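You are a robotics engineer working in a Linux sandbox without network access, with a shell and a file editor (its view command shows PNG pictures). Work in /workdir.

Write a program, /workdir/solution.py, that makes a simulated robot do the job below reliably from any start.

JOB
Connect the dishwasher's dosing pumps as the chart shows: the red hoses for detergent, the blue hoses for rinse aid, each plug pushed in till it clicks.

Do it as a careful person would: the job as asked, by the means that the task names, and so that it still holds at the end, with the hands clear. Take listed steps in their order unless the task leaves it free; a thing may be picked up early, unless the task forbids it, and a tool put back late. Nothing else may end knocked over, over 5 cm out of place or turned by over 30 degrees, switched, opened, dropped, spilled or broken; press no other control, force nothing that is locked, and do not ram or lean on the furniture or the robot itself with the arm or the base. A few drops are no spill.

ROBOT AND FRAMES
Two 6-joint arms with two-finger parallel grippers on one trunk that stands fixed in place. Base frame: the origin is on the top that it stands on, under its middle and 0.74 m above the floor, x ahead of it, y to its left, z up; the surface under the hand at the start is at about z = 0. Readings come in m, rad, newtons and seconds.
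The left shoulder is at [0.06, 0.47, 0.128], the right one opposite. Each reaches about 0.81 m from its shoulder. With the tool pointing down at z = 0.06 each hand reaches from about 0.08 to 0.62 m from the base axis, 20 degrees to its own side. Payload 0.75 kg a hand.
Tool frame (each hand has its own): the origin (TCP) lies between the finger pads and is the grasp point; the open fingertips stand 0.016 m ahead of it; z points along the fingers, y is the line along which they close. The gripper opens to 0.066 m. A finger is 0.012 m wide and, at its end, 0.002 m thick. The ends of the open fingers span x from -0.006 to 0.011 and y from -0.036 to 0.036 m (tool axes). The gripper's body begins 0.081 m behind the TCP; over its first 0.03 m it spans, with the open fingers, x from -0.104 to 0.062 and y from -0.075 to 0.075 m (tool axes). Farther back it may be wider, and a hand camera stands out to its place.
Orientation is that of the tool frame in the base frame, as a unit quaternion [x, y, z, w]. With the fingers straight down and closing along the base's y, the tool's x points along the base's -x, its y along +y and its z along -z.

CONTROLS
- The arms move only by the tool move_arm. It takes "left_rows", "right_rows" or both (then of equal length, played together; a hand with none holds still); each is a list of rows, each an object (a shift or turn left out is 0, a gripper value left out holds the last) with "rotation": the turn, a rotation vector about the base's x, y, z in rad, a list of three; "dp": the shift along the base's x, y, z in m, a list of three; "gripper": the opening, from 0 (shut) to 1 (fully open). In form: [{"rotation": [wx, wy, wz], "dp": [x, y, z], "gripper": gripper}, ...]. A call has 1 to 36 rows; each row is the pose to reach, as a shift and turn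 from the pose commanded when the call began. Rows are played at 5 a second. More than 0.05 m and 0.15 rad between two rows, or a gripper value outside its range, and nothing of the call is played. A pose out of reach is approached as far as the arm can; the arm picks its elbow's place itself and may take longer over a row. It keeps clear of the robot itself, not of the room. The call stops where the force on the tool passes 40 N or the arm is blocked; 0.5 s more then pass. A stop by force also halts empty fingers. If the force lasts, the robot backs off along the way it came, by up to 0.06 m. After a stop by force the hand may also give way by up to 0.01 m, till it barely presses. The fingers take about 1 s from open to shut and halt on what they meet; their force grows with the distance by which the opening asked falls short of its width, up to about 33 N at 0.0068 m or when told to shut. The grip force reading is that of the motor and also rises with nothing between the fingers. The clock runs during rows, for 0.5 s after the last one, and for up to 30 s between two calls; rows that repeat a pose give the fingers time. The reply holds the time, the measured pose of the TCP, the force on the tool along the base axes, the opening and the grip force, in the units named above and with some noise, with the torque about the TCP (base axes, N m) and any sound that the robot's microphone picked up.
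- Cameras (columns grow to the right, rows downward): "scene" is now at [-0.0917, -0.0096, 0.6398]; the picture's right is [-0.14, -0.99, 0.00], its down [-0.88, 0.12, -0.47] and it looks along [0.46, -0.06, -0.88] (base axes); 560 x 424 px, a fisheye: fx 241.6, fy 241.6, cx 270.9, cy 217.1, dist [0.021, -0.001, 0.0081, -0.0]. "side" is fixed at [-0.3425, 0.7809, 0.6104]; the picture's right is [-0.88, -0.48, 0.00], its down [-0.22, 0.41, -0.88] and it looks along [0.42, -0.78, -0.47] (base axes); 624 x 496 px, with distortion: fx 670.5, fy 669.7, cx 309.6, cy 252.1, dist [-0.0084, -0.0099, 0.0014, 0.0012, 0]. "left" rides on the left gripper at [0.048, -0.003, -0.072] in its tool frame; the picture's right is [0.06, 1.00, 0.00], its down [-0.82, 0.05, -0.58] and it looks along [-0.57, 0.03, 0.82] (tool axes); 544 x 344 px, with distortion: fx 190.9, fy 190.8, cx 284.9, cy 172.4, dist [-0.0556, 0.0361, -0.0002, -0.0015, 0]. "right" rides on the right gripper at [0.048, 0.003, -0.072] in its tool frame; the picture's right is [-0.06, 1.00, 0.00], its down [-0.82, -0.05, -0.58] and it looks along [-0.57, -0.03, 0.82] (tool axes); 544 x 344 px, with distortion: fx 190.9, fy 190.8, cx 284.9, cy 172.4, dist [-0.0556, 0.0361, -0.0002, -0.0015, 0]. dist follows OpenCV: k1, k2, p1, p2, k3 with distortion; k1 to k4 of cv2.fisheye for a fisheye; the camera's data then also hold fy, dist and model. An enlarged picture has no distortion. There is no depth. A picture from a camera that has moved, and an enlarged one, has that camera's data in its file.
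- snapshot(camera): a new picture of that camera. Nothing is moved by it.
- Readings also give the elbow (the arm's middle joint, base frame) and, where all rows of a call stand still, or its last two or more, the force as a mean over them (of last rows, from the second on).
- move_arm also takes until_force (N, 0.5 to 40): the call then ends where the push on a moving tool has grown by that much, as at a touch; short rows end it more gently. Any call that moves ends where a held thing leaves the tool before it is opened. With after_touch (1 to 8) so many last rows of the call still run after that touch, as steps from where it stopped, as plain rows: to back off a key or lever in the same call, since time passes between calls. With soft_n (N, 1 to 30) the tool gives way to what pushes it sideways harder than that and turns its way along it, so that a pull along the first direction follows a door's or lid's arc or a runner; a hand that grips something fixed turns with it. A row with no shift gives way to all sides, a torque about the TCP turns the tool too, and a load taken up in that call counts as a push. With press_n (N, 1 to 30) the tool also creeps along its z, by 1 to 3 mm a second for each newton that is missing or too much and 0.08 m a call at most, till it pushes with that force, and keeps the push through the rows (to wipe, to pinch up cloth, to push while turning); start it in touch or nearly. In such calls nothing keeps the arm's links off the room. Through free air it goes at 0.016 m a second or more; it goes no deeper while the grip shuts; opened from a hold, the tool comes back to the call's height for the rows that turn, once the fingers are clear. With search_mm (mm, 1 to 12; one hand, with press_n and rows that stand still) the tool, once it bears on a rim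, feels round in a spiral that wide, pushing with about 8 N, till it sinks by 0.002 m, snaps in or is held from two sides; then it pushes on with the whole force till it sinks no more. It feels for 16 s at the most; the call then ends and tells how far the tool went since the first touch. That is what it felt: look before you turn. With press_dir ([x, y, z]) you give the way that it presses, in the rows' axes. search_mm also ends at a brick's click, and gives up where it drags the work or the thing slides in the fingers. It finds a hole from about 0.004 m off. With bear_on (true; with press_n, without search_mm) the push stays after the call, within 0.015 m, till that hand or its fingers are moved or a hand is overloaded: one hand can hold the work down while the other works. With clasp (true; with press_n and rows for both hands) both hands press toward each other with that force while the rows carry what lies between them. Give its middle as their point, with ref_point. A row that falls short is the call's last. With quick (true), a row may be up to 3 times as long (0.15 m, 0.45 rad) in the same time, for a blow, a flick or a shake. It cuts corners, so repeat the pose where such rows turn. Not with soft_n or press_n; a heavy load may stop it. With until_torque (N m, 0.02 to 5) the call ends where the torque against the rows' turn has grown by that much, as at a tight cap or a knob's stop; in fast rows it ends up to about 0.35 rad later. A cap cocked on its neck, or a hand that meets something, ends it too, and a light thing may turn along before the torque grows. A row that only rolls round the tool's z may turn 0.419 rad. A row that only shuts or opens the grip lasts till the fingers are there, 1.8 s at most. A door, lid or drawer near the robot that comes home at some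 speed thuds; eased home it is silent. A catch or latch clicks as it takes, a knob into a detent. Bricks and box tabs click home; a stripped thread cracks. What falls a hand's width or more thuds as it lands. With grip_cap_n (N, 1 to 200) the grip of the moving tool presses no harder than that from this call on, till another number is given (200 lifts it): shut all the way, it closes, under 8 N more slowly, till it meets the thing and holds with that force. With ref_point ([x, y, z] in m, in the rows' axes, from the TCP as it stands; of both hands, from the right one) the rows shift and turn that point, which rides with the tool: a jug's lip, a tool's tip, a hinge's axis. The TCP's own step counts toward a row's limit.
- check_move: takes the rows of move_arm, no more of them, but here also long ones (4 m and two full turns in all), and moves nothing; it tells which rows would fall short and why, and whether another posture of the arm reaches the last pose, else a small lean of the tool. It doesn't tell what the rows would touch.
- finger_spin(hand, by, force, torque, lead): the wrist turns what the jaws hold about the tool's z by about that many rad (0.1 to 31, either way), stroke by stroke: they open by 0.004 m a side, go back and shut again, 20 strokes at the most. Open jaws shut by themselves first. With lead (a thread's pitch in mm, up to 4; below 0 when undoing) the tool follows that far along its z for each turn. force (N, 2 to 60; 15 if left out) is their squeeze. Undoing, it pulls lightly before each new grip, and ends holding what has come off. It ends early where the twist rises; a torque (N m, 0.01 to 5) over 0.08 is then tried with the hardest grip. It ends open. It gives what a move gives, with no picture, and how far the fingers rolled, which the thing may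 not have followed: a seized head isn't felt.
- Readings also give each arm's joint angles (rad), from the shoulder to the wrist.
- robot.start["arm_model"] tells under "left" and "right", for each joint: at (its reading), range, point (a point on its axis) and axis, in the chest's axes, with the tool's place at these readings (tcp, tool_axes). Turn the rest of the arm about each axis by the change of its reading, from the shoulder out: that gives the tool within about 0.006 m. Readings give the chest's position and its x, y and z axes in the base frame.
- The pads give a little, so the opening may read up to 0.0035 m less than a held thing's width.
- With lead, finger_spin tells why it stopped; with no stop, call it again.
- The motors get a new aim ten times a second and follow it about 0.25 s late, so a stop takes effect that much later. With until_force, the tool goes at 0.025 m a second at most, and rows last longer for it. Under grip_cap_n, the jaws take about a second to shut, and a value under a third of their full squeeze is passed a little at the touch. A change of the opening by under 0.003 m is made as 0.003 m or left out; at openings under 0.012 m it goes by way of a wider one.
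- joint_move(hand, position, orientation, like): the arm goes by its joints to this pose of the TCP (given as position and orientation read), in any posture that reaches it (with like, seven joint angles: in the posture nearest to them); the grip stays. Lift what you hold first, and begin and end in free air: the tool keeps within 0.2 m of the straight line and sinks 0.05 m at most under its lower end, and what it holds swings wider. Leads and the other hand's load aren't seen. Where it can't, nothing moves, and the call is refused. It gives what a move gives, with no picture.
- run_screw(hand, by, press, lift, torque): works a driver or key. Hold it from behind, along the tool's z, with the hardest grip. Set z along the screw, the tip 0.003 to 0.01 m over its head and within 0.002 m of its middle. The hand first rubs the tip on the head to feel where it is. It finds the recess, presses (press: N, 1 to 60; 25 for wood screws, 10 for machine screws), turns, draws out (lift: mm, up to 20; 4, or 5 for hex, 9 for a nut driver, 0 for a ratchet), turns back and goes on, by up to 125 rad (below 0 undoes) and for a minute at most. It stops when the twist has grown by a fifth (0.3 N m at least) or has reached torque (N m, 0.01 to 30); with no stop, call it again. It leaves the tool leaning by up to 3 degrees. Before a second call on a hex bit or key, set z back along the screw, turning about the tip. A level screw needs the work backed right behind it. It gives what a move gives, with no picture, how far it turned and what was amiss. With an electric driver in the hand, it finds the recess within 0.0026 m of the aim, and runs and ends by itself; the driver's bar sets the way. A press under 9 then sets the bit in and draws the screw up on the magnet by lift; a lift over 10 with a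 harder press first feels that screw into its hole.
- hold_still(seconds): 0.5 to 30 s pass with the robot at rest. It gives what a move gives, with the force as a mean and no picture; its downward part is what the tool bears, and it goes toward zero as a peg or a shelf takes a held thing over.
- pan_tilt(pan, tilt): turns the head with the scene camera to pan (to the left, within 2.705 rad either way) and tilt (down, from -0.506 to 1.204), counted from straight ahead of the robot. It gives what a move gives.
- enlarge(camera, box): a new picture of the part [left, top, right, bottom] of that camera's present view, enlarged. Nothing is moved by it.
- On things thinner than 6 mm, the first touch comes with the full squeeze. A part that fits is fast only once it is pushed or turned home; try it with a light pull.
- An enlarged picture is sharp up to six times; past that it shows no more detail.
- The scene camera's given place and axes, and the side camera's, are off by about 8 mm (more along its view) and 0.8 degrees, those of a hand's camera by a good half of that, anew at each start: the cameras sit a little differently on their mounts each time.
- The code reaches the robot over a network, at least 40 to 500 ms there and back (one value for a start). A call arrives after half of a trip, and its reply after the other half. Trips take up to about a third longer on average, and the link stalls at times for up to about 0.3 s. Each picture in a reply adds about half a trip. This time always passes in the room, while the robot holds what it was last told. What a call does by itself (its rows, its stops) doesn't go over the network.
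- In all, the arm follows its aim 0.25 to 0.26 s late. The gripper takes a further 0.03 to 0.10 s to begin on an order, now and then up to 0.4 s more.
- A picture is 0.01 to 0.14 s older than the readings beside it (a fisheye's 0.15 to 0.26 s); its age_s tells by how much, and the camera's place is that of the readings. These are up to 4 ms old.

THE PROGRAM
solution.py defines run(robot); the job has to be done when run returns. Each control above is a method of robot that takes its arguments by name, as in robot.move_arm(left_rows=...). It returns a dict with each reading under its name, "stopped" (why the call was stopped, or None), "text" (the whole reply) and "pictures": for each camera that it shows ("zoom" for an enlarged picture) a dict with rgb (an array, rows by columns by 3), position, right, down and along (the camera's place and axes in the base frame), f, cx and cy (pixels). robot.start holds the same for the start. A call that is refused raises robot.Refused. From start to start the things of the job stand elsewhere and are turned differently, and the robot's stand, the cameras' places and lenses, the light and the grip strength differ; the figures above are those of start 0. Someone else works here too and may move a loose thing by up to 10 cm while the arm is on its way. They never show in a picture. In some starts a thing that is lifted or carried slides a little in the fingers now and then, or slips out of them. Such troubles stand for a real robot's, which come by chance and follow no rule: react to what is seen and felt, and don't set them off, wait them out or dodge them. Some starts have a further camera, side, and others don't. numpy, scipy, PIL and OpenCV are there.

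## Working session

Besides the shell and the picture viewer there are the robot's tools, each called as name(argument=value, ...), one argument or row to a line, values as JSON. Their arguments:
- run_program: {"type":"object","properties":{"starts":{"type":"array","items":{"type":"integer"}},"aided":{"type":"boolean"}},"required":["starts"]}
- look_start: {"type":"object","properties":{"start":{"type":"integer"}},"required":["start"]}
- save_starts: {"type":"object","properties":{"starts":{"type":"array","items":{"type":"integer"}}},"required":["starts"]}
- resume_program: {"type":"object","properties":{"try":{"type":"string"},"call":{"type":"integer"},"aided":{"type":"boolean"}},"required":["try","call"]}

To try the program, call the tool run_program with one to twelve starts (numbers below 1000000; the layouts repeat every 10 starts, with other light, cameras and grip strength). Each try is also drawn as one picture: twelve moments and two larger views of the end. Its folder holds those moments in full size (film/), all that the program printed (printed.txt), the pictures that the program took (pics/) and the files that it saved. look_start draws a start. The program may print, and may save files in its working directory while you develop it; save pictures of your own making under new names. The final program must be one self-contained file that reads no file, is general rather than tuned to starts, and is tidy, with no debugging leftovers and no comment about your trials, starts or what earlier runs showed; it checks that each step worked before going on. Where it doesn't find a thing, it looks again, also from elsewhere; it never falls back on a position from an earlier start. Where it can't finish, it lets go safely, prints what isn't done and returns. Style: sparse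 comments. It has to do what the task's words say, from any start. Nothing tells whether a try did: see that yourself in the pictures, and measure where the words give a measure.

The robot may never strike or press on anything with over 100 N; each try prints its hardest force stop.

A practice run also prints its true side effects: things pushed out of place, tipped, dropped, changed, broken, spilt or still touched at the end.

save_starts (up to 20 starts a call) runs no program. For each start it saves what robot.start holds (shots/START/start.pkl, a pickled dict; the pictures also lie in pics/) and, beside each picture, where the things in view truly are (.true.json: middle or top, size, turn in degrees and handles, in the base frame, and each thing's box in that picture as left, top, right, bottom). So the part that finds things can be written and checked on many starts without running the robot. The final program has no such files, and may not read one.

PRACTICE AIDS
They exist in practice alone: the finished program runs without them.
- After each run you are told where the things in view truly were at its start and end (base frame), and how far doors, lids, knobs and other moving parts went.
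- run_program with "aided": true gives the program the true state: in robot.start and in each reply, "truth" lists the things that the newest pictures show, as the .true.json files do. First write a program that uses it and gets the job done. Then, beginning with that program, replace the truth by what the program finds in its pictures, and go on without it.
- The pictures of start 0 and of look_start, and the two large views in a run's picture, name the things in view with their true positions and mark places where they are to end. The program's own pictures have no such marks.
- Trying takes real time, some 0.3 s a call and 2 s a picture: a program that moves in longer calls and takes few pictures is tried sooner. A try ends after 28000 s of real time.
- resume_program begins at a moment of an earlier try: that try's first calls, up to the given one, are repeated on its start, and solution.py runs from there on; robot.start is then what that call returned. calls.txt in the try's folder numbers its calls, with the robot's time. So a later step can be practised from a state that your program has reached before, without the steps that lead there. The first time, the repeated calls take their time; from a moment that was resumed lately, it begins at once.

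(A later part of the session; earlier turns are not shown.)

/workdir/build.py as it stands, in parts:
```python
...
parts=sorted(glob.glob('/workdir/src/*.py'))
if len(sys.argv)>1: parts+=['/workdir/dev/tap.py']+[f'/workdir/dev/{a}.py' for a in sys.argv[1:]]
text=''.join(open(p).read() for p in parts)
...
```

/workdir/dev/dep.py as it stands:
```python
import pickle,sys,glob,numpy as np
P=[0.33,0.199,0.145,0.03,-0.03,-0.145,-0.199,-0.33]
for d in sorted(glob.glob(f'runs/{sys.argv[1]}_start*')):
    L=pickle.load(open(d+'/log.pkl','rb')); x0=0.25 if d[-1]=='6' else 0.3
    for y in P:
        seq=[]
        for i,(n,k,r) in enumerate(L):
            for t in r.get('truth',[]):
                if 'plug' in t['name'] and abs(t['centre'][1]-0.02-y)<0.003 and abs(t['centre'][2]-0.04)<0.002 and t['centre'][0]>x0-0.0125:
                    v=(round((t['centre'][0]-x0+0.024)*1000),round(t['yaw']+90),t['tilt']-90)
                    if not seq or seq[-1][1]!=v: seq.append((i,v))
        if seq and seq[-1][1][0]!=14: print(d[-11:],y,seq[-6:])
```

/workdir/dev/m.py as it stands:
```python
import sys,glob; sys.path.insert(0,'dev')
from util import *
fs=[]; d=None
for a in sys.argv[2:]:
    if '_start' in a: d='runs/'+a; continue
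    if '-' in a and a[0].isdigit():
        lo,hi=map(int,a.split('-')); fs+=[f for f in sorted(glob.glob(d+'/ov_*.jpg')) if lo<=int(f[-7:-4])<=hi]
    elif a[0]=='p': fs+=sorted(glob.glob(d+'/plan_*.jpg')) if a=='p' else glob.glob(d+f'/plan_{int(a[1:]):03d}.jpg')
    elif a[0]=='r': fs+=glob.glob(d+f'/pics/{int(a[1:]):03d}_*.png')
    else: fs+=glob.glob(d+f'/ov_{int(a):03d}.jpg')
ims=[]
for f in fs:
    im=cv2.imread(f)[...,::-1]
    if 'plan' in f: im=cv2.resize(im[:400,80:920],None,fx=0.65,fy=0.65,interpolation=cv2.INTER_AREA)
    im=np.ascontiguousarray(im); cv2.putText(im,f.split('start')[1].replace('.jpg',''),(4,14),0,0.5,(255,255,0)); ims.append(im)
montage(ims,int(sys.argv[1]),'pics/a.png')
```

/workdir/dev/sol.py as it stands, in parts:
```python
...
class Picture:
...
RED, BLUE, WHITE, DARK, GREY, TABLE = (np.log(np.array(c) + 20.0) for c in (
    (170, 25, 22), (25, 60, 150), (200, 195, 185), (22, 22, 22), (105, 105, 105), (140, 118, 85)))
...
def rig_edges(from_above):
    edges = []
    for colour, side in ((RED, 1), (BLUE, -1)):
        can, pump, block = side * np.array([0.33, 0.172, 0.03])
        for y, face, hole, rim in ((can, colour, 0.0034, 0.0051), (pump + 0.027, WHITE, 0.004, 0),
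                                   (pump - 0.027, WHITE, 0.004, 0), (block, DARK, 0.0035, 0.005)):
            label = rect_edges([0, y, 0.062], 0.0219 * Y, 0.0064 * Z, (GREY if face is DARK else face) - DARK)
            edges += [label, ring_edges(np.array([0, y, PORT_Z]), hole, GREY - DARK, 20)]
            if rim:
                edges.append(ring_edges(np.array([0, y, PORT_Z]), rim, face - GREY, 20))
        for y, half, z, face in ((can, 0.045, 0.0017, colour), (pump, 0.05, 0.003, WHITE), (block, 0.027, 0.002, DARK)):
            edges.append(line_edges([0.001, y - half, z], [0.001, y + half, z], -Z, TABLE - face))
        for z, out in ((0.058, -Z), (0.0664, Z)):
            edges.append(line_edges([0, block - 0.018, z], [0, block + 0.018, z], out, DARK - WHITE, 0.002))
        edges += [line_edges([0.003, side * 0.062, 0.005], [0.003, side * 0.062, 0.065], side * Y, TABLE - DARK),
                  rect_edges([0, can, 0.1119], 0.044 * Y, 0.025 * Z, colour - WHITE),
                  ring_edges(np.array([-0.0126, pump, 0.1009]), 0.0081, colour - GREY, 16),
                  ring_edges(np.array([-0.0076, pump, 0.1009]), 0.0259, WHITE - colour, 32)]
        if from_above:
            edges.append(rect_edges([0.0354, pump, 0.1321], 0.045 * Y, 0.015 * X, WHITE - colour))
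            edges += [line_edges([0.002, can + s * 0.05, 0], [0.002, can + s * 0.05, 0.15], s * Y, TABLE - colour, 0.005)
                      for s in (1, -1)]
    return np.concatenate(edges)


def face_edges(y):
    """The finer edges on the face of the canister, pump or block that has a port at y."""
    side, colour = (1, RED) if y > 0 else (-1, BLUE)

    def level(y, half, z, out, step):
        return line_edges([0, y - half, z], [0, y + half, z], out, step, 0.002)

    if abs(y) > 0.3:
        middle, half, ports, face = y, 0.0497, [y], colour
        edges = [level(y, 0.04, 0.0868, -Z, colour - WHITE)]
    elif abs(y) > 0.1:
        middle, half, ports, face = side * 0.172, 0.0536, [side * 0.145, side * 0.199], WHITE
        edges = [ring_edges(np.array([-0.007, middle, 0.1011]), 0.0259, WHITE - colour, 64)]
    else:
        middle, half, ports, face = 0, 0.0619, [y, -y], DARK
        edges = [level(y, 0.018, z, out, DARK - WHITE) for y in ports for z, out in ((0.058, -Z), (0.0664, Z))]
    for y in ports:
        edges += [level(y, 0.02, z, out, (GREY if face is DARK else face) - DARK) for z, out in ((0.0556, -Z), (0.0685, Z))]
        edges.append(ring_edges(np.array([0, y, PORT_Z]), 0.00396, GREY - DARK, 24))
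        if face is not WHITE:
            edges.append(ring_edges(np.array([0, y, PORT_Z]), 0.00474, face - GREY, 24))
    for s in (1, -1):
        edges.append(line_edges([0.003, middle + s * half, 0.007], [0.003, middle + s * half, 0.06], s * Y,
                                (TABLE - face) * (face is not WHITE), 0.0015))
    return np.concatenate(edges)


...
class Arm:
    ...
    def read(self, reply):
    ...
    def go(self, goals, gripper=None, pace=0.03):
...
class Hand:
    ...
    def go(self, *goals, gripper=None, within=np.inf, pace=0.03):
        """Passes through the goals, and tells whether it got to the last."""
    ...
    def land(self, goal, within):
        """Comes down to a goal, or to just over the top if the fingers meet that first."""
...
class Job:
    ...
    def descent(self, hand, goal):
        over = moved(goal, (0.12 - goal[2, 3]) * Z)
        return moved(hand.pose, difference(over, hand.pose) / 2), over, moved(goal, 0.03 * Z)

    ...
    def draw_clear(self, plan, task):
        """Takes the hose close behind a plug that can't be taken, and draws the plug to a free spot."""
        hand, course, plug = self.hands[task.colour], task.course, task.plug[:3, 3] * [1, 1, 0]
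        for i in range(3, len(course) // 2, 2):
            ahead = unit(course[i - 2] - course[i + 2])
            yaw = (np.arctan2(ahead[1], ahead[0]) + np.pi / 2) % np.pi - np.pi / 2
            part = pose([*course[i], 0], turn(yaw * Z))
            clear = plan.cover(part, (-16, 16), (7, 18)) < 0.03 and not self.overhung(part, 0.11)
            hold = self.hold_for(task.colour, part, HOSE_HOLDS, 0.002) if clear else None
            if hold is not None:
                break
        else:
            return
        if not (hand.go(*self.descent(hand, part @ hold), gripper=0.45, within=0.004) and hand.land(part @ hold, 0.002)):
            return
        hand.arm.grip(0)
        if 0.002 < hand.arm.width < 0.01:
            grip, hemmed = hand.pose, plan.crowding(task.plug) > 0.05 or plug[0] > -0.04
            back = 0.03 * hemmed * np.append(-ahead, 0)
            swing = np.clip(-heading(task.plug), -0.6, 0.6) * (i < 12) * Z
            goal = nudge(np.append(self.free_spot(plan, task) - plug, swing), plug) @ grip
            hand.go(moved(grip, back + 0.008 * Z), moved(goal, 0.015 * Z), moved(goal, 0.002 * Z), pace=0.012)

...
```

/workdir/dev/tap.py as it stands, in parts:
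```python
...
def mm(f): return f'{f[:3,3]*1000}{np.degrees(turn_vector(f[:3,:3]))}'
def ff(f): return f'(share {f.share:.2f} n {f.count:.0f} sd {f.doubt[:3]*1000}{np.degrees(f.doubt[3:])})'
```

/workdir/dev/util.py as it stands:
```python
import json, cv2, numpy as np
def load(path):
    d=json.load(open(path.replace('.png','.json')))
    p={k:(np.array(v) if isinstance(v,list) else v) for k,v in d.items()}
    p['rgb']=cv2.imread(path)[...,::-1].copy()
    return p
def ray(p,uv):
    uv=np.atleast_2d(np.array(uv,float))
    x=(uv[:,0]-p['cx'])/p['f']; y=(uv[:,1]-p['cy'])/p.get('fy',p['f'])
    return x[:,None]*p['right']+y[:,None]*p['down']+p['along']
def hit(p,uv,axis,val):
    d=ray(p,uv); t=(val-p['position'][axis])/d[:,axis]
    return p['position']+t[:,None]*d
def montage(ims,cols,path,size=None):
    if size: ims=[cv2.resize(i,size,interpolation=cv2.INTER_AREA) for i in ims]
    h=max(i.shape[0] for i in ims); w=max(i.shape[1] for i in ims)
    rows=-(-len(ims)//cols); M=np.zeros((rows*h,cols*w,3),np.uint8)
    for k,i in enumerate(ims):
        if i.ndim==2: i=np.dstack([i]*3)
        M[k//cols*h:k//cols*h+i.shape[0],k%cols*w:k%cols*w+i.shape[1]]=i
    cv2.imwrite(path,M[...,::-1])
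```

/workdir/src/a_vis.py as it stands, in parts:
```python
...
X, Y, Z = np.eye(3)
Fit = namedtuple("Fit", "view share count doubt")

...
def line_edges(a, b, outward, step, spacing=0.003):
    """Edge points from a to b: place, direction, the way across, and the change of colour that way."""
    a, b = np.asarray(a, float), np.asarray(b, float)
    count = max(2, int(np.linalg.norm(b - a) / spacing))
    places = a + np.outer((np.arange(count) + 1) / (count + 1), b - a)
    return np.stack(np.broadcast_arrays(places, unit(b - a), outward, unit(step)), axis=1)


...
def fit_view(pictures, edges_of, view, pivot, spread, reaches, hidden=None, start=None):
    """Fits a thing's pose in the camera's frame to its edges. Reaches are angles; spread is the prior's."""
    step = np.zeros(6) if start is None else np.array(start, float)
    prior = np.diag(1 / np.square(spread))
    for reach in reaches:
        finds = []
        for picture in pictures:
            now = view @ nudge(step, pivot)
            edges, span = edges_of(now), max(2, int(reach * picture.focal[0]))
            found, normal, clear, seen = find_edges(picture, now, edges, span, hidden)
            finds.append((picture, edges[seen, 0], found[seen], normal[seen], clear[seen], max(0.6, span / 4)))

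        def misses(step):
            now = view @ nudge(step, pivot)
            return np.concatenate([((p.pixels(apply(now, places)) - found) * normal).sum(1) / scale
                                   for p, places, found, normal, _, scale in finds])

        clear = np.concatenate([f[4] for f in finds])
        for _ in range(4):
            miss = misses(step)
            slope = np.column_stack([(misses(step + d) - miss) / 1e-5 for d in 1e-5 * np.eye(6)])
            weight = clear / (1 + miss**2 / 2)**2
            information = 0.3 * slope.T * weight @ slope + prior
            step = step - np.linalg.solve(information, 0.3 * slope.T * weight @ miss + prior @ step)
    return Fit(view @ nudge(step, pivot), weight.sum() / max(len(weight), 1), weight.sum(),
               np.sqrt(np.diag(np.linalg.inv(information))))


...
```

```bash
cd /workdir; python3 - <<'E'
def sub(f, a, b):
    s=open(f).read(); assert s.count(a)==1,(f,a,s.count(a)); open(f,'w').write(s.replace(a,b))
f='src/f_job.py'; b='src/b_models.py'; e='src/e_scene.py'; a='src/a_vis.py'
sub(a,'"view share count doubt"','"view share count"')
sub(a,'''weight.sum() / max(len(weight), 1), weight.sum(),
               np.sqrt(np.diag(np.linalg.inv(information))))''','''weight.sum() / max(len(weight), 1), weight.sum())''')
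sub('dev/tap.py',""" sd {f.doubt[:3]*1000}{np.degrees(f.doubt[3:])})'""",""")'""")
sub(b,'''            edges += [line_edges([0.002, can + s * 0.05, 0], [0.002, can + s * 0.05, 0.15], s * Y, TABLE - colour, 0.005)
                      for s in (1, -1)]''','''            edges += [line_edges([0.002, y, 0], [0.002, y, 0.15], out, TABLE - colour, 0.005)
                      for y, out in ((can + 0.05, Y), (can - 0.05, -Y))]''')
sub(b,'''        edges += [level(y, 0.02, z, out, (GREY if face is DARK else face) - DARK) for z, out in ((0.0556, -Z), (0.0685, Z))]''',
'''        around_label = GREY if face is DARK else face
        edges += [level(y, 0.02, z, out, around_label - DARK) for z, out in ((0.0556, -Z), (0.0685, Z))]''')
sub(f,'''        if not (hand.go(*self.descent(hand, part @ hold), gripper=0.45, within=0.004) and hand.land(part @ hold, 0.002)):
            return
''','''        goal = part @ hold
        if not (hand.go(*self.descent(hand, goal), gripper=0.45, within=0.004) and hand.land(goal, 0.002)):
            return
''')
E
python3 build.py dbg drop; cp dev/sol.py dev/sol028.py; sed -n '/^class Job/,$p' dev/sol.py | sed -n '48,175p'
```

```text
        hand = self.hands[colour]
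        hand.go(pose([-0.16, SIDES[colour] * 0.18, 0.34], facing(0, 0)), gripper=0, within=0.005)
        closer = [hand.shoot(np.array([-0.13, SIDES[colour] * y, 0]), 0.5) for y in (0.06, 0.3)]
        plan = Plan([hand.shoot()] + closer, hand.view)
        self.park(hand)
        return plan

    def hoses(self, plan, colour):
        """The unfinished hoses; a hose's port is the one that its first end sits in, if any."""
        begun = [y for link in links(colour) for y in link if self.filled & set(link) == {y}]
        count = sum(not set(link) <= self.filled for link in links(colour))
        if not count:
            return []
        ends = [(1, seated(y)) for y in begun] + plan.plugs(colour, 2 * count - len(begun) + 3)
        return [Hose(colour, (ends[i][1], ends[j][1]), courses, begun[i] if i < len(begun) else None, sure or not begun)
                for (i, j), (*courses, sure) in plan.pairs(colour, ends, count).items() if j >= len(begun)]

    def tasks(self, plan, colours):
        """What could be done next, the most promising first."""
        hoses = [hose for colour in colours for hose in self.hoses(plan, colour)]
        loops = [loop(*link) for colour in COLOURS for link in links(colour) if set(link) <= self.filled]
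        tasks = []
        for hose in hoses:
            hand, others = self.hands[hose.colour], [other for other in hoses if other is not hose]
            lying = np.concatenate([np.zeros((0, 2))] + loops + [other.courses[0] for other in others])
            shoulder = apply(inverse(hand.rig), hand.arm.hinges[0])[:2]
            for link in links(hose.colour):
                if hose.port in link:
                    port = link[1 - link.index(hose.port)]
                    tasks.append(Task(-3, hose.colour, *hose.ends[::-1], hose.courses[1], port, hose.sure))
                if hose.port is not None or self.filled & set(link):
                    continue
                covers = sum(nearness(loop(*link), end[:2, 3], 0.03) for other in others for end in other.ends)
                astray = abs(np.mean(link) - np.mean([end[1, 3] for end in hose.ends]))
                for end, mate, course in zip(hose.ends, hose.ends[::-1], hose.courses):
                    port = max(link) if end[1, 3] > mate[1, 3] else min(link)
                    carry, spread = seated(port)[:2, 3] - end[:2, 3], unit(mate[:2, 3] - end[:2, 3])
                    swung = mate[:2, 3] + 0.4 * carry + 0.045 * spread
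                    cramped = np.clip((0.21 - np.linalg.norm(swung - shoulder)) / 0.03, 0, 1)
                    cost = 0.2 * covers + 5 * astray + 0.3 * nearness(lying, swung, 0.03) + 0.3 * cramped
                    tasks.append(Task(cost, hose.colour, end, mate, course, port, hose.sure))
        tasks.sort(key=lambda task: task.cost + 2 * plan.crowding(task.plug) + 0.1 * self.snagged(task.plug)**2)
        return [task for task in tasks if self.snagged(task.plug) < 6]

    def snagged(self, plug):
        """How often a plug has given trouble where it lies."""
        return sum(np.linalg.norm(place - plug[:2, 3]) < 0.025 for place in self.snags)

    def overhung(self, thing, back=0.055):
        """Whether a connected plug or its hose stands over something that lies on the top."""
        return thing[0, 3] > -back and any(abs(thing[1, 3] - y) < 0.025 for y in self.filled)

    def hold_for(self, colour, thing, ways=PLUG_HOLDS, below=0.0058):
        hand = self.hands[colour]
        if thing[2, 3] < PORT_Z / 2 and self.overhung(thing):
            return None
        for tilt, roll, twist in ways * [1, SIDES[colour], SIDES[colour]]:
            hold = grasp(tilt, roll, twist, below)
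            if clears_rig(thing @ hold) and hand.reaches(*self.descent(hand, thing @ hold), thing @ hold):
                return hold
        return None

    def descent(self, hand, goal):
        over = moved(goal, (0.12 - goal[2, 3]) * Z)
        return moved(hand.pose, difference(over, hand.pose) / 2), over, moved(goal, 0.03 * Z)

    def step(self, plan, tasks):
        """Connects one plug, or else draws the most promising one to where it can be taken."""
        for task in (task for task in tasks if task.cost < tasks[0].cost + 0.25):
            snags = self.snagged(task.plug)
            clear = snags % 2 == 1 if plan.crowding(task.plug) > 0.12 else snags % 3 < 2
            hold = self.hold_for(task.colour, task.plug) if clear and task.sure else None
            if hold is not None:
                break
        else:
            task = tasks[0]
        hand = self.hands[task.colour]
        if hold is None:
            self.draw_clear(plan, task)
        elif self.pick(plan, task, hold):
            self.connect(plan, task)
        if task.port not in self.filled:
            self.snags.append(task.plug[:2, 3])
        self.let_go(hand)
        self.park(hand)

    def connect(self, plan, task):
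        hand = self.hands[task.colour]
        taken = hand.pose
        if plan.cover(task.plug, (-20, 35), (11, 24)) + plan.cover(task.plug, (16, 35), (0, 11)) > 0.05:
            hand.go(moved(hand.pose, apply(task.plug, [-0.035, 0, 0.003]) - task.plug[:3, 3]), pace=0.01)
        if self.insert(task.colour, task.port):
            self.filled.add(task.port)
            self.latched.add(task.port)
        elif hand.depth > ENTERED:
            self.let_go(hand)
            self.secure(task.colour, task.port)
        elif hand.arm.width > 0.01:
            self.put_back(hand, taken)

    def free_spot(self, plan, task):
        """A place clear of the hoses and within reach, near to where the hose's own bend would lay the plug."""
        hand, plug = self.hands[task.colour], task.plug[:3, 3]
        rest = apply(task.mate, np.sign(apply(inverse(task.mate), plug)[1]) * HOSE_SPREAD * Y)
        spots = np.mgrid[-0.18:-0.055:0.01, plug[1] - 0.15:plug[1] + 0.15:0.01, 0:1].reshape(3, -1).T
        clearance = plan.clearance(np.vstack([apply(task.plug, 0.012 * X)[:2], task.course[:24]]))
        room = np.min([plan.at(clearance, spots + x * X) for x in (-0.03, -0.01, 0.01, 0.03)], 0)
        shoulder, trunk = apply(inverse(hand.rig), [hand.arm.hinges[0], np.zeros(3)])

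        def apart(place):
            return np.linalg.norm(spots[:, :2] - place[:2], axis=1)

        shortfalls = [0.035 - room, 0.24 - apart(shoulder), 0.17 - apart(trunk), 0.04 - apart(plug),
                      apart(task.course[-1]) - 0.7 * HOSE_LENGTH]
        return spots[np.argmin(0.5 * apart(plug) + apart(rest) + 7 * np.clip(shortfalls, 0, None).sum(0))]

    def draw_clear(self, plan, task):
        """Takes the hose close behind a plug that can't be taken, and draws the plug to a free spot."""
        hand, course, plug = self.hands[task.colour], task.course, task.plug[:3, 3] * [1, 1, 0]
        for i in range(3, len(course) // 2, 2):
            ahead = unit(course[i - 2] - course[i + 2])
            yaw = (np.arctan2(ahead[1], ahead[0]) + np.pi / 2) % np.pi - np.pi / 2
            part = pose([*course[i], 0], turn(yaw * Z))
            clear = plan.cover(part, (-16, 16), (7, 18)) < 0.03 and not self.overhung(part, 0.11)
            hold = self.hold_for(task.colour, part, HOSE_HOLDS, 0.002) if clear else None
            if hold is not None:
                break
        else:
```

run_program(
  starts=[66,76,86,64,65,69,60,67],
  aided=true,
)

```text
start 66: the program ran to its end; ended at 922 s after 534 calls; force stops 0; side effects: none; picture: runs/028_start66/film.png
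truly, at the start (base frame, m): red hose middle [0.009, 0.241, 0.004]; red hose plug middle [0.081, 0.336, 0.007], turned -55.0 degrees; red hose plug middle [0.123, 0.277, 0.007], turned -55.0 degrees; red hose middle [0.044, 0.098, 0.004]; red hose plug middle [0.143, 0.164, 0.007], turned -74.0 degrees; red hose plug middle [0.163, 0.094, 0.007], turned -74.0 degrees; blue hose middle [0.04, -0.304, 0.004]; blue hose plug middle [0.156, -0.277, 0.007], turned -94.0 degrees; blue hose plug middle [0.151, -0.348, 0.007], turned -94.0 degrees; blue hose middle [0.062, -0.146, 0.004]; blue hose plug middle [0.134, -0.051, 0.007], turned -55.0 degrees; blue hose plug middle [0.175, -0.11, 0.007], turned -55.0 degrees
truly, at the end (base frame, m): red hose middle [0.13, 0.284, 0.022]; red hose plug middle [0.24, 0.35, 0.04], turned -90.0 degrees; red hose plug middle [0.24, 0.219, 0.04], turned -90.0 degrees; red hose middle [0.129, 0.108, 0.023]; red hose plug middle [0.24, 0.165, 0.04], turned -90.0 degrees; red hose plug middle [0.24, 0.05, 0.04], turned -90.0 degrees; blue hose middle [0.134, -0.217, 0.026]; blue hose plug middle [0.24, -0.125, 0.04], turned -90.0 degrees; blue hose plug middle [0.24, -0.31, 0.04], turned -90.0 degrees; blue hose middle [0.133, -0.095, 0.021]; blue hose plug middle [0.24, -0.01, 0.04], turned -90.0 degrees; blue hose plug middle [0.24, -0.179, 0.04], turned -90.0 degrees
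All eight plugs are clicked in as the chart shows.
|28:-0.03D|46:0.03D|65:0.03+|111:0.145D|131:0.145+|172:0.33+|212:0.199D|230:0.199+|272:-0.03+|318:-0.199D|336:-0.199+|379:~-0.33D|401:-0.145+|445:-0.33+|486:........

start 76: the program ran to its end; ended at 844 s after 532 calls; force stops 0; side effects: none; picture: runs/028_start76/film.png
truly, at the start (base frame, m): red hose middle [0.009, 0.241, 0.004]; red hose plug middle [0.081, 0.336, 0.007], turned -55.0 degrees; red hose plug middle [0.123, 0.277, 0.007], turned -55.0 degrees; red hose middle [0.044, 0.098, 0.004]; red hose plug middle [0.143, 0.164, 0.007], turned -74.0 degrees; red hose plug middle [0.163, 0.094, 0.007], turned -74.0 degrees; blue hose middle [0.04, -0.304, 0.004]; blue hose plug middle [0.156, -0.277, 0.007], turned -94.0 degrees; blue hose plug middle [0.151, -0.348, 0.007], turned -94.0 degrees; blue hose middle [0.062, -0.146, 0.004]; blue hose plug middle [0.134, -0.051, 0.007], turned -55.0 degrees; blue hose plug middle [0.175, -0.11, 0.007], turned -55.0 degrees
truly, at the end (base frame, m): red hose middle [0.13, 0.284, 0.021]; red hose plug middle [0.24, 0.35, 0.04], turned -90.0 degrees; red hose plug middle [0.24, 0.219, 0.039], turned -90.0 degrees; red hose middle [0.129, 0.108, 0.022]; red hose plug middle [0.24, 0.165, 0.04], turned -90.0 degrees; red hose plug middle [0.24, 0.05, 0.04], turned -90.0 degrees; blue hose middle [0.134, -0.217, 0.026]; blue hose plug middle [0.24, -0.125, 0.04], turned -89.0 degrees; blue hose plug middle [0.24, -0.31, 0.04], turned -91.0 degrees; blue hose middle [0.133, -0.094, 0.021]; blue hose plug middle [0.24, -0.01, 0.04], turned -89.0 degrees; blue hose plug middle [0.24, -0.179, 0.04], turned -91.0 degrees
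All eight plugs are clicked in as the chart shows.
|28:-0.03+|75:-0.199 NOINS|94:-0.199 NOINS|110:-0.199+|153:0.03D|173:0.03+|220:0.145+|260:0.33+|302:0.199D|319:0.199+|363:~-0.33D|386:-0.145D|405:-0.33+|443:-0.145+|485:........

start 86: the program ran to its end; ended at 939 s after 589 calls; force stops 0; side effects: none; picture: runs/028_start86/film.png
truly, at the start (base frame, m): red hose middle [0.009, 0.241, 0.004]; red hose plug middle [0.081, 0.336, 0.007], turned -55.0 degrees; red hose plug middle [0.123, 0.277, 0.007], turned -54.0 degrees; red hose middle [0.044, 0.098, 0.004]; red hose plug middle [0.143, 0.164, 0.007], turned -74.0 degrees; red hose plug middle [0.163, 0.094, 0.007], turned -74.0 degrees; blue hose middle [0.04, -0.304, 0.004]; blue hose plug middle [0.156, -0.276, 0.007], turned -94.0 degrees; blue hose plug middle [0.151, -0.348, 0.007], turned -94.0 degrees; blue hose middle [0.062, -0.146, 0.004]; blue hose plug middle [0.134, -0.051, 0.007], turned -55.0 degrees; blue hose plug middle [0.175, -0.11, 0.007], turned -55.0 degrees
truly, at the end (base frame, m): red hose middle [0.13, 0.284, 0.022]; red hose plug middle [0.24, 0.35, 0.04], turned -89.0 degrees; red hose plug middle [0.24, 0.219, 0.04], turned -90.0 degrees; red hose middle [0.129, 0.109, 0.022]; red hose plug middle [0.24, 0.165, 0.04], turned -91.0 degrees; red hose plug middle [0.24, 0.05, 0.04], turned -90.0 degrees; blue hose middle [0.134, -0.217, 0.026]; blue hose plug middle [0.24, -0.125, 0.04], turned -89.0 degrees; blue hose plug middle [0.24, -0.31, 0.04], turned -91.0 degrees; blue hose middle [0.133, -0.094, 0.021]; blue hose plug middle [0.24, -0.01, 0.04], turned -90.0 degrees; blue hose plug middle [0.24, -0.179, 0.04], turned -91.0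 degrees
All eight plugs are clicked in as the chart shows.
|28:-0.03+|70:-0.199D|89:-0.199+|131:0.03D|150:0.03+|197:0.145D|216:0.145+|258:0.33D|277:~0.33+|321:0.199D|340:0.199 NOINS|361:0.199 NOINS|384:draw0.199|394:0.199+|435:~-0.33+|480:-0.145D|499:-0.145+|541:........

start 64: the program ran to its end; ended at 693 s after 524 calls; force stops 0; side effects: none; picture: runs/028_start64/film.png
truly, at the start (base frame, m): red hose middle [0.005, 0.281, 0.004]; red hose plug middle [0.124, 0.274, 0.007], turned -111.0 degrees; red hose plug middle [0.098, 0.207, 0.007], turned -111.0 degrees; red hose middle [0.1, 0.099, 0.004]; red hose plug middle [0.214, 0.067, 0.007], turned -123.0 degrees; red hose plug middle [0.175, 0.007, 0.007], turned -123.0 degrees; blue hose middle [0.059, -0.285, 0.004]; blue hose plug middle [0.173, -0.253, 0.007], turned -92.0 degrees; blue hose plug middle [0.171, -0.324, 0.007], turned -92.0 degrees; blue hose middle [0.136, -0.059, 0.004]; blue hose plug middle [0.254, -0.045, 0.007], turned -101.0 degrees; blue hose plug middle [0.24, -0.116, 0.007], turned -101.0 degrees
truly, at the end (base frame, m): red hose middle [0.18, 0.284, 0.022]; red hose plug middle [0.29, 0.35, 0.04], turned -90.0 degrees; red hose plug middle [0.29, 0.219, 0.04], turned -90.0 degrees; red hose middle [0.179, 0.107, 0.022]; red hose plug middle [0.29, 0.165, 0.04], turned -90.0 degrees; red hose plug middle [0.29, 0.05, 0.04], turned -90.0 degrees; blue hose middle [0.184, -0.217, 0.026]; blue hose plug middle [0.29, -0.125, 0.04], turned -89.0 degrees; blue hose plug middle [0.29, -0.31, 0.04], turned -90.0 degrees; blue hose middle [0.184, -0.095, 0.021]; blue hose plug middle [0.29, -0.01, 0.04], turned -90.0 degrees; blue hose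 plug middle [0.29, -0.179, 0.04], turned -90.0 degrees
All eight plugs are clicked in as the chart shows.
|28:-0.03D|51:-0.199D|70:-0.199+|110:-0.03+|154:0.199D|171:0.33D|188:0.33+|230:0.199+|274:0.03+|321:0.145D|341:0.145+|386:-0.145+|433:-0.33+|475:........

start 65: the program ran to its end; ended at 2199 s after 1196 calls; force stops 3, the hardest at 40 N; side effects: none; picture: runs/028_start65/film.png
truly, at the start (base frame, m): red hose middle [0.128, 0.206, 0.004]; red hose plug middle [0.225, 0.274, 0.007], turned -73.0 degrees; red hose plug middle [0.247, 0.205, 0.007], turned -73.0 degrees; red hose middle [0.143, 0.081, 0.004]; red hose plug middle [0.259, 0.105, 0.007], turned -96.0 degrees; red hose plug middle [0.252, 0.033, 0.007], turned -96.0 degrees; blue hose middle [0.053, -0.204, 0.006]; blue hose plug middle [0.159, -0.24, 0.01], turned 84.0 degrees; blue hose plug middle [0.143, -0.26, 0.01], turned 42.0 degrees; blue hose middle [0.141, -0.073, 0.004]; blue hose plug middle [0.249, -0.016, 0.007], turned -77.0 degrees; blue hose plug middle [0.254, -0.083, 0.007], turned -76.0 degrees
truly, at the end (base frame, m): red hose middle [0.179, 0.284, 0.021]; red hose plug middle [0.287, 0.35, 0.039], turned -90.0 degrees; red hose plug middle [0.29, 0.219, 0.04], turned -90.0 degrees; red hose middle [0.179, 0.109, 0.022]; red hose plug middle [0.29, 0.165, 0.04], turned -90.0 degrees; red hose plug middle [0.29, 0.051, 0.04], turned -92.0 degrees; blue hose middle [0.165, -0.284, 0.023]; blue hose plug middle [0.29, -0.31, 0.04], turned 89.0 degrees; blue hose plug middle [0.26, -0.211, 0.008], turned 110.0 degrees; blue hose middle [0.183, -0.094, 0.021]; blue hose plug middle [0.286, -0.01, 0.039], turned -90.0 degrees;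 blue hose plug middle [0.29, -0.179, 0.04], turned -90.0 degrees
Not done: no plug is home in blue IN
305:-0.03+|352:-0.145D|374:-0.145+|417:draw-0.33|429:-0.33D|454:-0.33 NOPICK|462:draw-0.33|475:draw-0.33 s-0.145!.|508:draw-0.145 s-0.199!|525:draw-0.199|538:draw-0.199|550:draw-0.145|561:draw-0.199|574:draw-0.199|588:draw-0.199|601:draw-0.199|614:draw-0.199|626:draw-0.145|638:draw-0.145|649:draw-0.199|661:draw-0.199|675:draw-0.199|688:draw-0.199|701:draw-0.145|715:draw-0.199|730:draw-0.199|745:draw-0.199|760:draw-0.199|775:draw-0.199|790:draw-0.199|805:draw-0.145|820:draw-0.145|835:draw-0.199|850:draw-0.199|865:draw-0.199|880:draw-0.33|894:draw-0.199|908:draw-0.199|920: HANDPLAN|926:draw-0.199|937: HANDPLAN|943:draw-0.199|955: HANDPLAN|961:draw-0.199|974: HANDPLAN|980:draw-0.33|993: HANDPLAN|999:draw-0.33|1013: HANDPLAN|1019:draw-0.199|1032: HANDPLAN|1038:draw-0.145|1054:-0.199+|1094: HANDPLAN|1100:-0.33 NOPICK|1113: HANDPLAN|1119:draw-0.33|1131:-0.33+|1177:draw-0.145|1188:-0.145 NOPICK

start 69: the program ran to its end; ended at 731 s after 530 calls; force stops 0; side effects: none; picture: runs/028_start69/film.png
truly, at the start (base frame, m): red hose middle [-0.023, 0.198, 0.004]; red hose plug middle [0.067, 0.284, 0.007], turned -62.0 degrees; red hose plug middle [0.095, 0.202, 0.008], turned -66.0 degrees; red hose middle [0.117, 0.205, 0.004]; red hose plug middle [0.236, 0.208, 0.007], turned -106.0 degrees; red hose plug middle [0.216, 0.139, 0.007], turned -106.0 degrees; blue hose middle [0.075, -0.23, 0.004]; blue hose plug middle [0.187, -0.19, 0.007], turned -88.0 degrees; blue hose plug middle [0.189, -0.262, 0.007], turned -88.0 degrees; blue hose middle [0.135, -0.072, 0.004]; blue hose plug middle [0.236, -0.009, 0.007], turned -76.0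 degrees; blue hose plug middle [0.254, -0.079, 0.007], turned -76.0 degrees
truly, at the end (base frame, m): red hose middle [0.18, 0.284, 0.022]; red hose plug middle [0.29, 0.35, 0.04], turned -90.0 degrees; red hose plug middle [0.29, 0.219, 0.04], turned -90.0 degrees; red hose middle [0.179, 0.108, 0.022]; red hose plug middle [0.29, 0.165, 0.04], turned -90.0 degrees; red hose plug middle [0.29, 0.05, 0.04], turned -91.0 degrees; blue hose middle [0.185, -0.217, 0.021]; blue hose plug middle [0.29, -0.125, 0.04], turned -90.0 degrees; blue hose plug middle [0.29, -0.31, 0.04], turned -90.0 degrees; blue hose middle [0.183, -0.094, 0.024]; blue hose plug middle [0.29, -0.01, 0.04], turned -91.0 degrees; blue hose plug middle [0.29, -0.179, 0.04], turned -91.0 degrees
All eight plugs are clicked in as the chart shows.
|28:-0.145D|45:-0.145+|86:-0.33D|105:draw-0.33|117:-0.33+|159:-0.199+|202:-0.03+|248:0.03D|266:0.03+|308:0.145D|328:0.145+|368:0.33D|386:0.33+|428:draw0.199|440:0.199+|479:........

start 60: the program ran to its end; ended at 902 s after 610 calls; force stops 0; side effects: none; picture: runs/028_start60/film.png
truly, at the start (base frame, m): red hose middle [0.1, 0.283, 0.004]; red hose plug middle [0.201, 0.345, 0.007], turned -76.0 degrees; red hose plug middle [0.219, 0.275, 0.007], turned -76.0 degrees; red hose middle [0.081, 0.16, 0.004]; red hose plug middle [0.199, 0.17, 0.007], turned -103.0 degrees; red hose plug middle [0.183, 0.1, 0.007], turned -103.0 degrees; blue hose middle [0.122, -0.278, 0.004]; blue hose plug middle [0.24, -0.293, 0.007], turned -115.0 degrees; blue hose plug middle [0.209, -0.359, 0.007], turned -115.0 degrees; blue hose middle [0.134, 0.043, 0.004]; blue hose plug middle [0.25, 0.07, 0.007], turned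 -94.0 degrees; blue hose plug middle [0.244, -0.001, 0.007], turned -94.0 degrees
truly, at the end (base frame, m): red hose middle [0.18, 0.284, 0.022]; red hose plug middle [0.29, 0.35, 0.04], turned -90.0 degrees; red hose plug middle [0.29, 0.219, 0.04], turned -90.0 degrees; red hose middle [0.179, 0.108, 0.021]; red hose plug middle [0.29, 0.165, 0.04], turned -90.0 degrees; red hose plug middle [0.29, 0.05, 0.039], turned -91.0 degrees; blue hose middle [0.185, -0.217, 0.021]; blue hose plug middle [0.29, -0.125, 0.04], turned -90.0 degrees; blue hose plug middle [0.29, -0.31, 0.04], turned -91.0 degrees; blue hose middle [0.183, -0.094, 0.025]; blue hose plug middle [0.29, -0.01, 0.04], turned -90.0 degrees; blue hose plug middle [0.29, -0.179, 0.04], turned -90.0 degrees
All eight plugs are clicked in as the chart shows.
|28:~0.33D|50:0.199D|67:0.199+|113:0.33+|158:0.03D|180:0.145+|226:0.03+|271:~-0.33D|294:-0.145D|312:-0.33m+|374:-0.145+|416:-0.03D|438:-0.199D|457:-0.03+|499:-0.199m+|561:........

start 67: the program ran to its end; ended at 835 s after 595 calls; force stops 0; side effects: none; picture: runs/028_start67/film.png
truly, at the start (base frame, m): red hose middle [0.124, 0.293, 0.004]; red hose plug middle [0.208, 0.377, 0.007], turned -62.0 degrees; red hose plug middle [0.241, 0.313, 0.007], turned -62.0 degrees; red hose middle [0.151, 0.112, 0.004]; red hose plug middle [0.269, 0.118, 0.007], turned -105.0 degrees; red hose plug middle [0.251, 0.049, 0.007], turned -105.0 degrees; blue hose middle [0.06, -0.273, 0.004]; blue hose plug middle [0.175, -0.241, 0.007], turned -92.0 degrees; blue hose plug middle [0.172, -0.313, 0.007], turned -92.0 degrees; blue hose middle [0.112, -0.095, 0.004]; blue hose plug middle [0.231, -0.102,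 0.007], turned -111.0 degrees; blue hose plug middle [0.204, -0.169, 0.007], turned -111.0 degrees
truly, at the end (base frame, m): red hose middle [0.18, 0.285, 0.022]; red hose plug middle [0.29, 0.35, 0.04], turned -90.0 degrees; red hose plug middle [0.29, 0.219, 0.04], turned -90.0 degrees; red hose middle [0.179, 0.107, 0.022]; red hose plug middle [0.29, 0.165, 0.04], turned -90.0 degrees; red hose plug middle [0.29, 0.05, 0.04], turned -90.0 degrees; blue hose middle [0.184, -0.217, 0.025]; blue hose plug middle [0.29, -0.125, 0.04], turned -90.0 degrees; blue hose plug middle [0.29, -0.31, 0.04], turned -91.0 degrees; blue hose middle [0.184, -0.094, 0.021]; blue hose plug middle [0.29, -0.01, 0.04], turned -90.0 degrees; blue hose plug middle [0.29, -0.179, 0.04], turned -90.0 degrees
All eight plugs are clicked in as the chart shows.
|28:0.03D|47:0.145D|66:0.145+|108:0.03+|152:-0.199D|172:-0.03D|193:-0.03+|236:-0.199m+|293:-0.145D|310:-0.33+|355:-0.145+|401:~0.33D|422:~0.33m+|484:0.199D|502:0.199+|545:........
```

```bash
cd /workdir; grep -E "PICK|PUSH|DROPPED|INSERT|SECURE|stopped|pop" runs/028_start65/dbg.txt | cut -c1-130 | head -60; python3 dev/dep.py 028; python3 dev/m.py 3 028_start65 p352 p374 p417 p429 p454 p462 p475 p508 p525 p601 p790 p1054
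```

```text
[36] PICK True [-51.  186.    7.4][ 0.  0. 18.] 0.199
[40] DROPPED 0.199
[56] PICK True [-72.  255.    7.4][ 0.  0. 18.] 0.33
[81] PUSH True
[81] INSERT True
[94] PICK True [-49.  190.    7.4][  0.   0. -30.] 0.199
[118] PUSH True
[118] INSERT True
[133] PICK True [-46.   13.    7.4][ 0.  0. -6.] 0.03
[157] PUSH True
[157] INSERT True
[174] PICK True [-19.   97.    7.4][0. 0. 0.] 0.145
[178] DROPPED 0.145
[193] PICK True [-12.   70.    7.4][ 0.  0. -6.] 0.145
[219] PUSH True
[219] INSERT True
[235] PICK True [-49.  -35.    7.4][ 0.  0. 12.] -0.03
[239] DROPPED -0.03
[253] PICK True [ -43.  -104.     7.4][ 0.  0. 12.] -0.199
[257] DROPPED -0.199
[274] PICK True [ -35.  -187.     7.4][0. 0. 0.] -0.199
[300] PUSH True
[300] INSERT True
[317] PICK True [-59.  -48.    7.4][ 0.  0. 36.] -0.03
[347] PUSH True
[347] INSERT True
[364] PICK True [-139.  -261.     7.4][ 0.  0. -6.] -0.145
[369] DROPPED -0.145
[384] PICK True [-110.  -219.     7.4][  0.   0. -18.] -0.145
[412] PUSH True
[412] INSERT True
[445] PICK True [ -63.  -234.     7.4][  0.   0. -66.] -0.33
[446]  go right [ -60.8 -312.7   79.1] miss [  5.   75.4 -53.7] F [0.5 3.3 0.6] False stopped in row 5 (right hand): the force on 
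[449] DROPPED -0.33
[459]  go right [ -48.5 -221.1   23.6] miss [-10.5   3.8   5.9] F [-2.7 -1.5  0.2] False stopped in row 2 (right hand): the force 
[459] PICK False [ -58.  -231.     7.4][  0.   0. -60.] -0.33
[484]  go right [-160.1 -203.2   19.5] miss [4.5 4.1 5. ] F [4.2 4.5 5.9] True  pop 
[487]  go right [ -77.1 -482.   300. ] miss [-9.5  3.5  7.1] F [ -5.9   1.2 -12.6] True  pop 
[493] SECURE -0.145 False
[506] SECURE -0.199 True
[523] SECURE -0.199 False
[1048]  go right [-154.2   92.2   26.7] miss [ 47.  -62.4   2.7] F [ 1.7 28.7 -1. ] False stopped in row 9 (right hand): the force
[1063] PICK True [-36.  -88.    7.4][ 0.  0. 18.] -0.199
[1089] PUSH True
[1089] INSERT True
[1110] PICK False [-15.  -57.    7.4][ 0.  0. 36.] -0.33
[1141] PICK True [-42.  -66.    7.4][0. 0. 6.] -0.33
[1172] PUSH True
[1172] INSERT True
[1195] PICK False [ -38.  -232.     7.4][ 0.  0. 18.] -0.145
028_start65 -0.03 [(967, (12, -1, 2)), (968, (12, -1, 1)), (1043, (12, -1, 2)), (1045, (12, -2, 2)), (1046, (12, -1, 2)), (1047, (12, -2, 2))]
```

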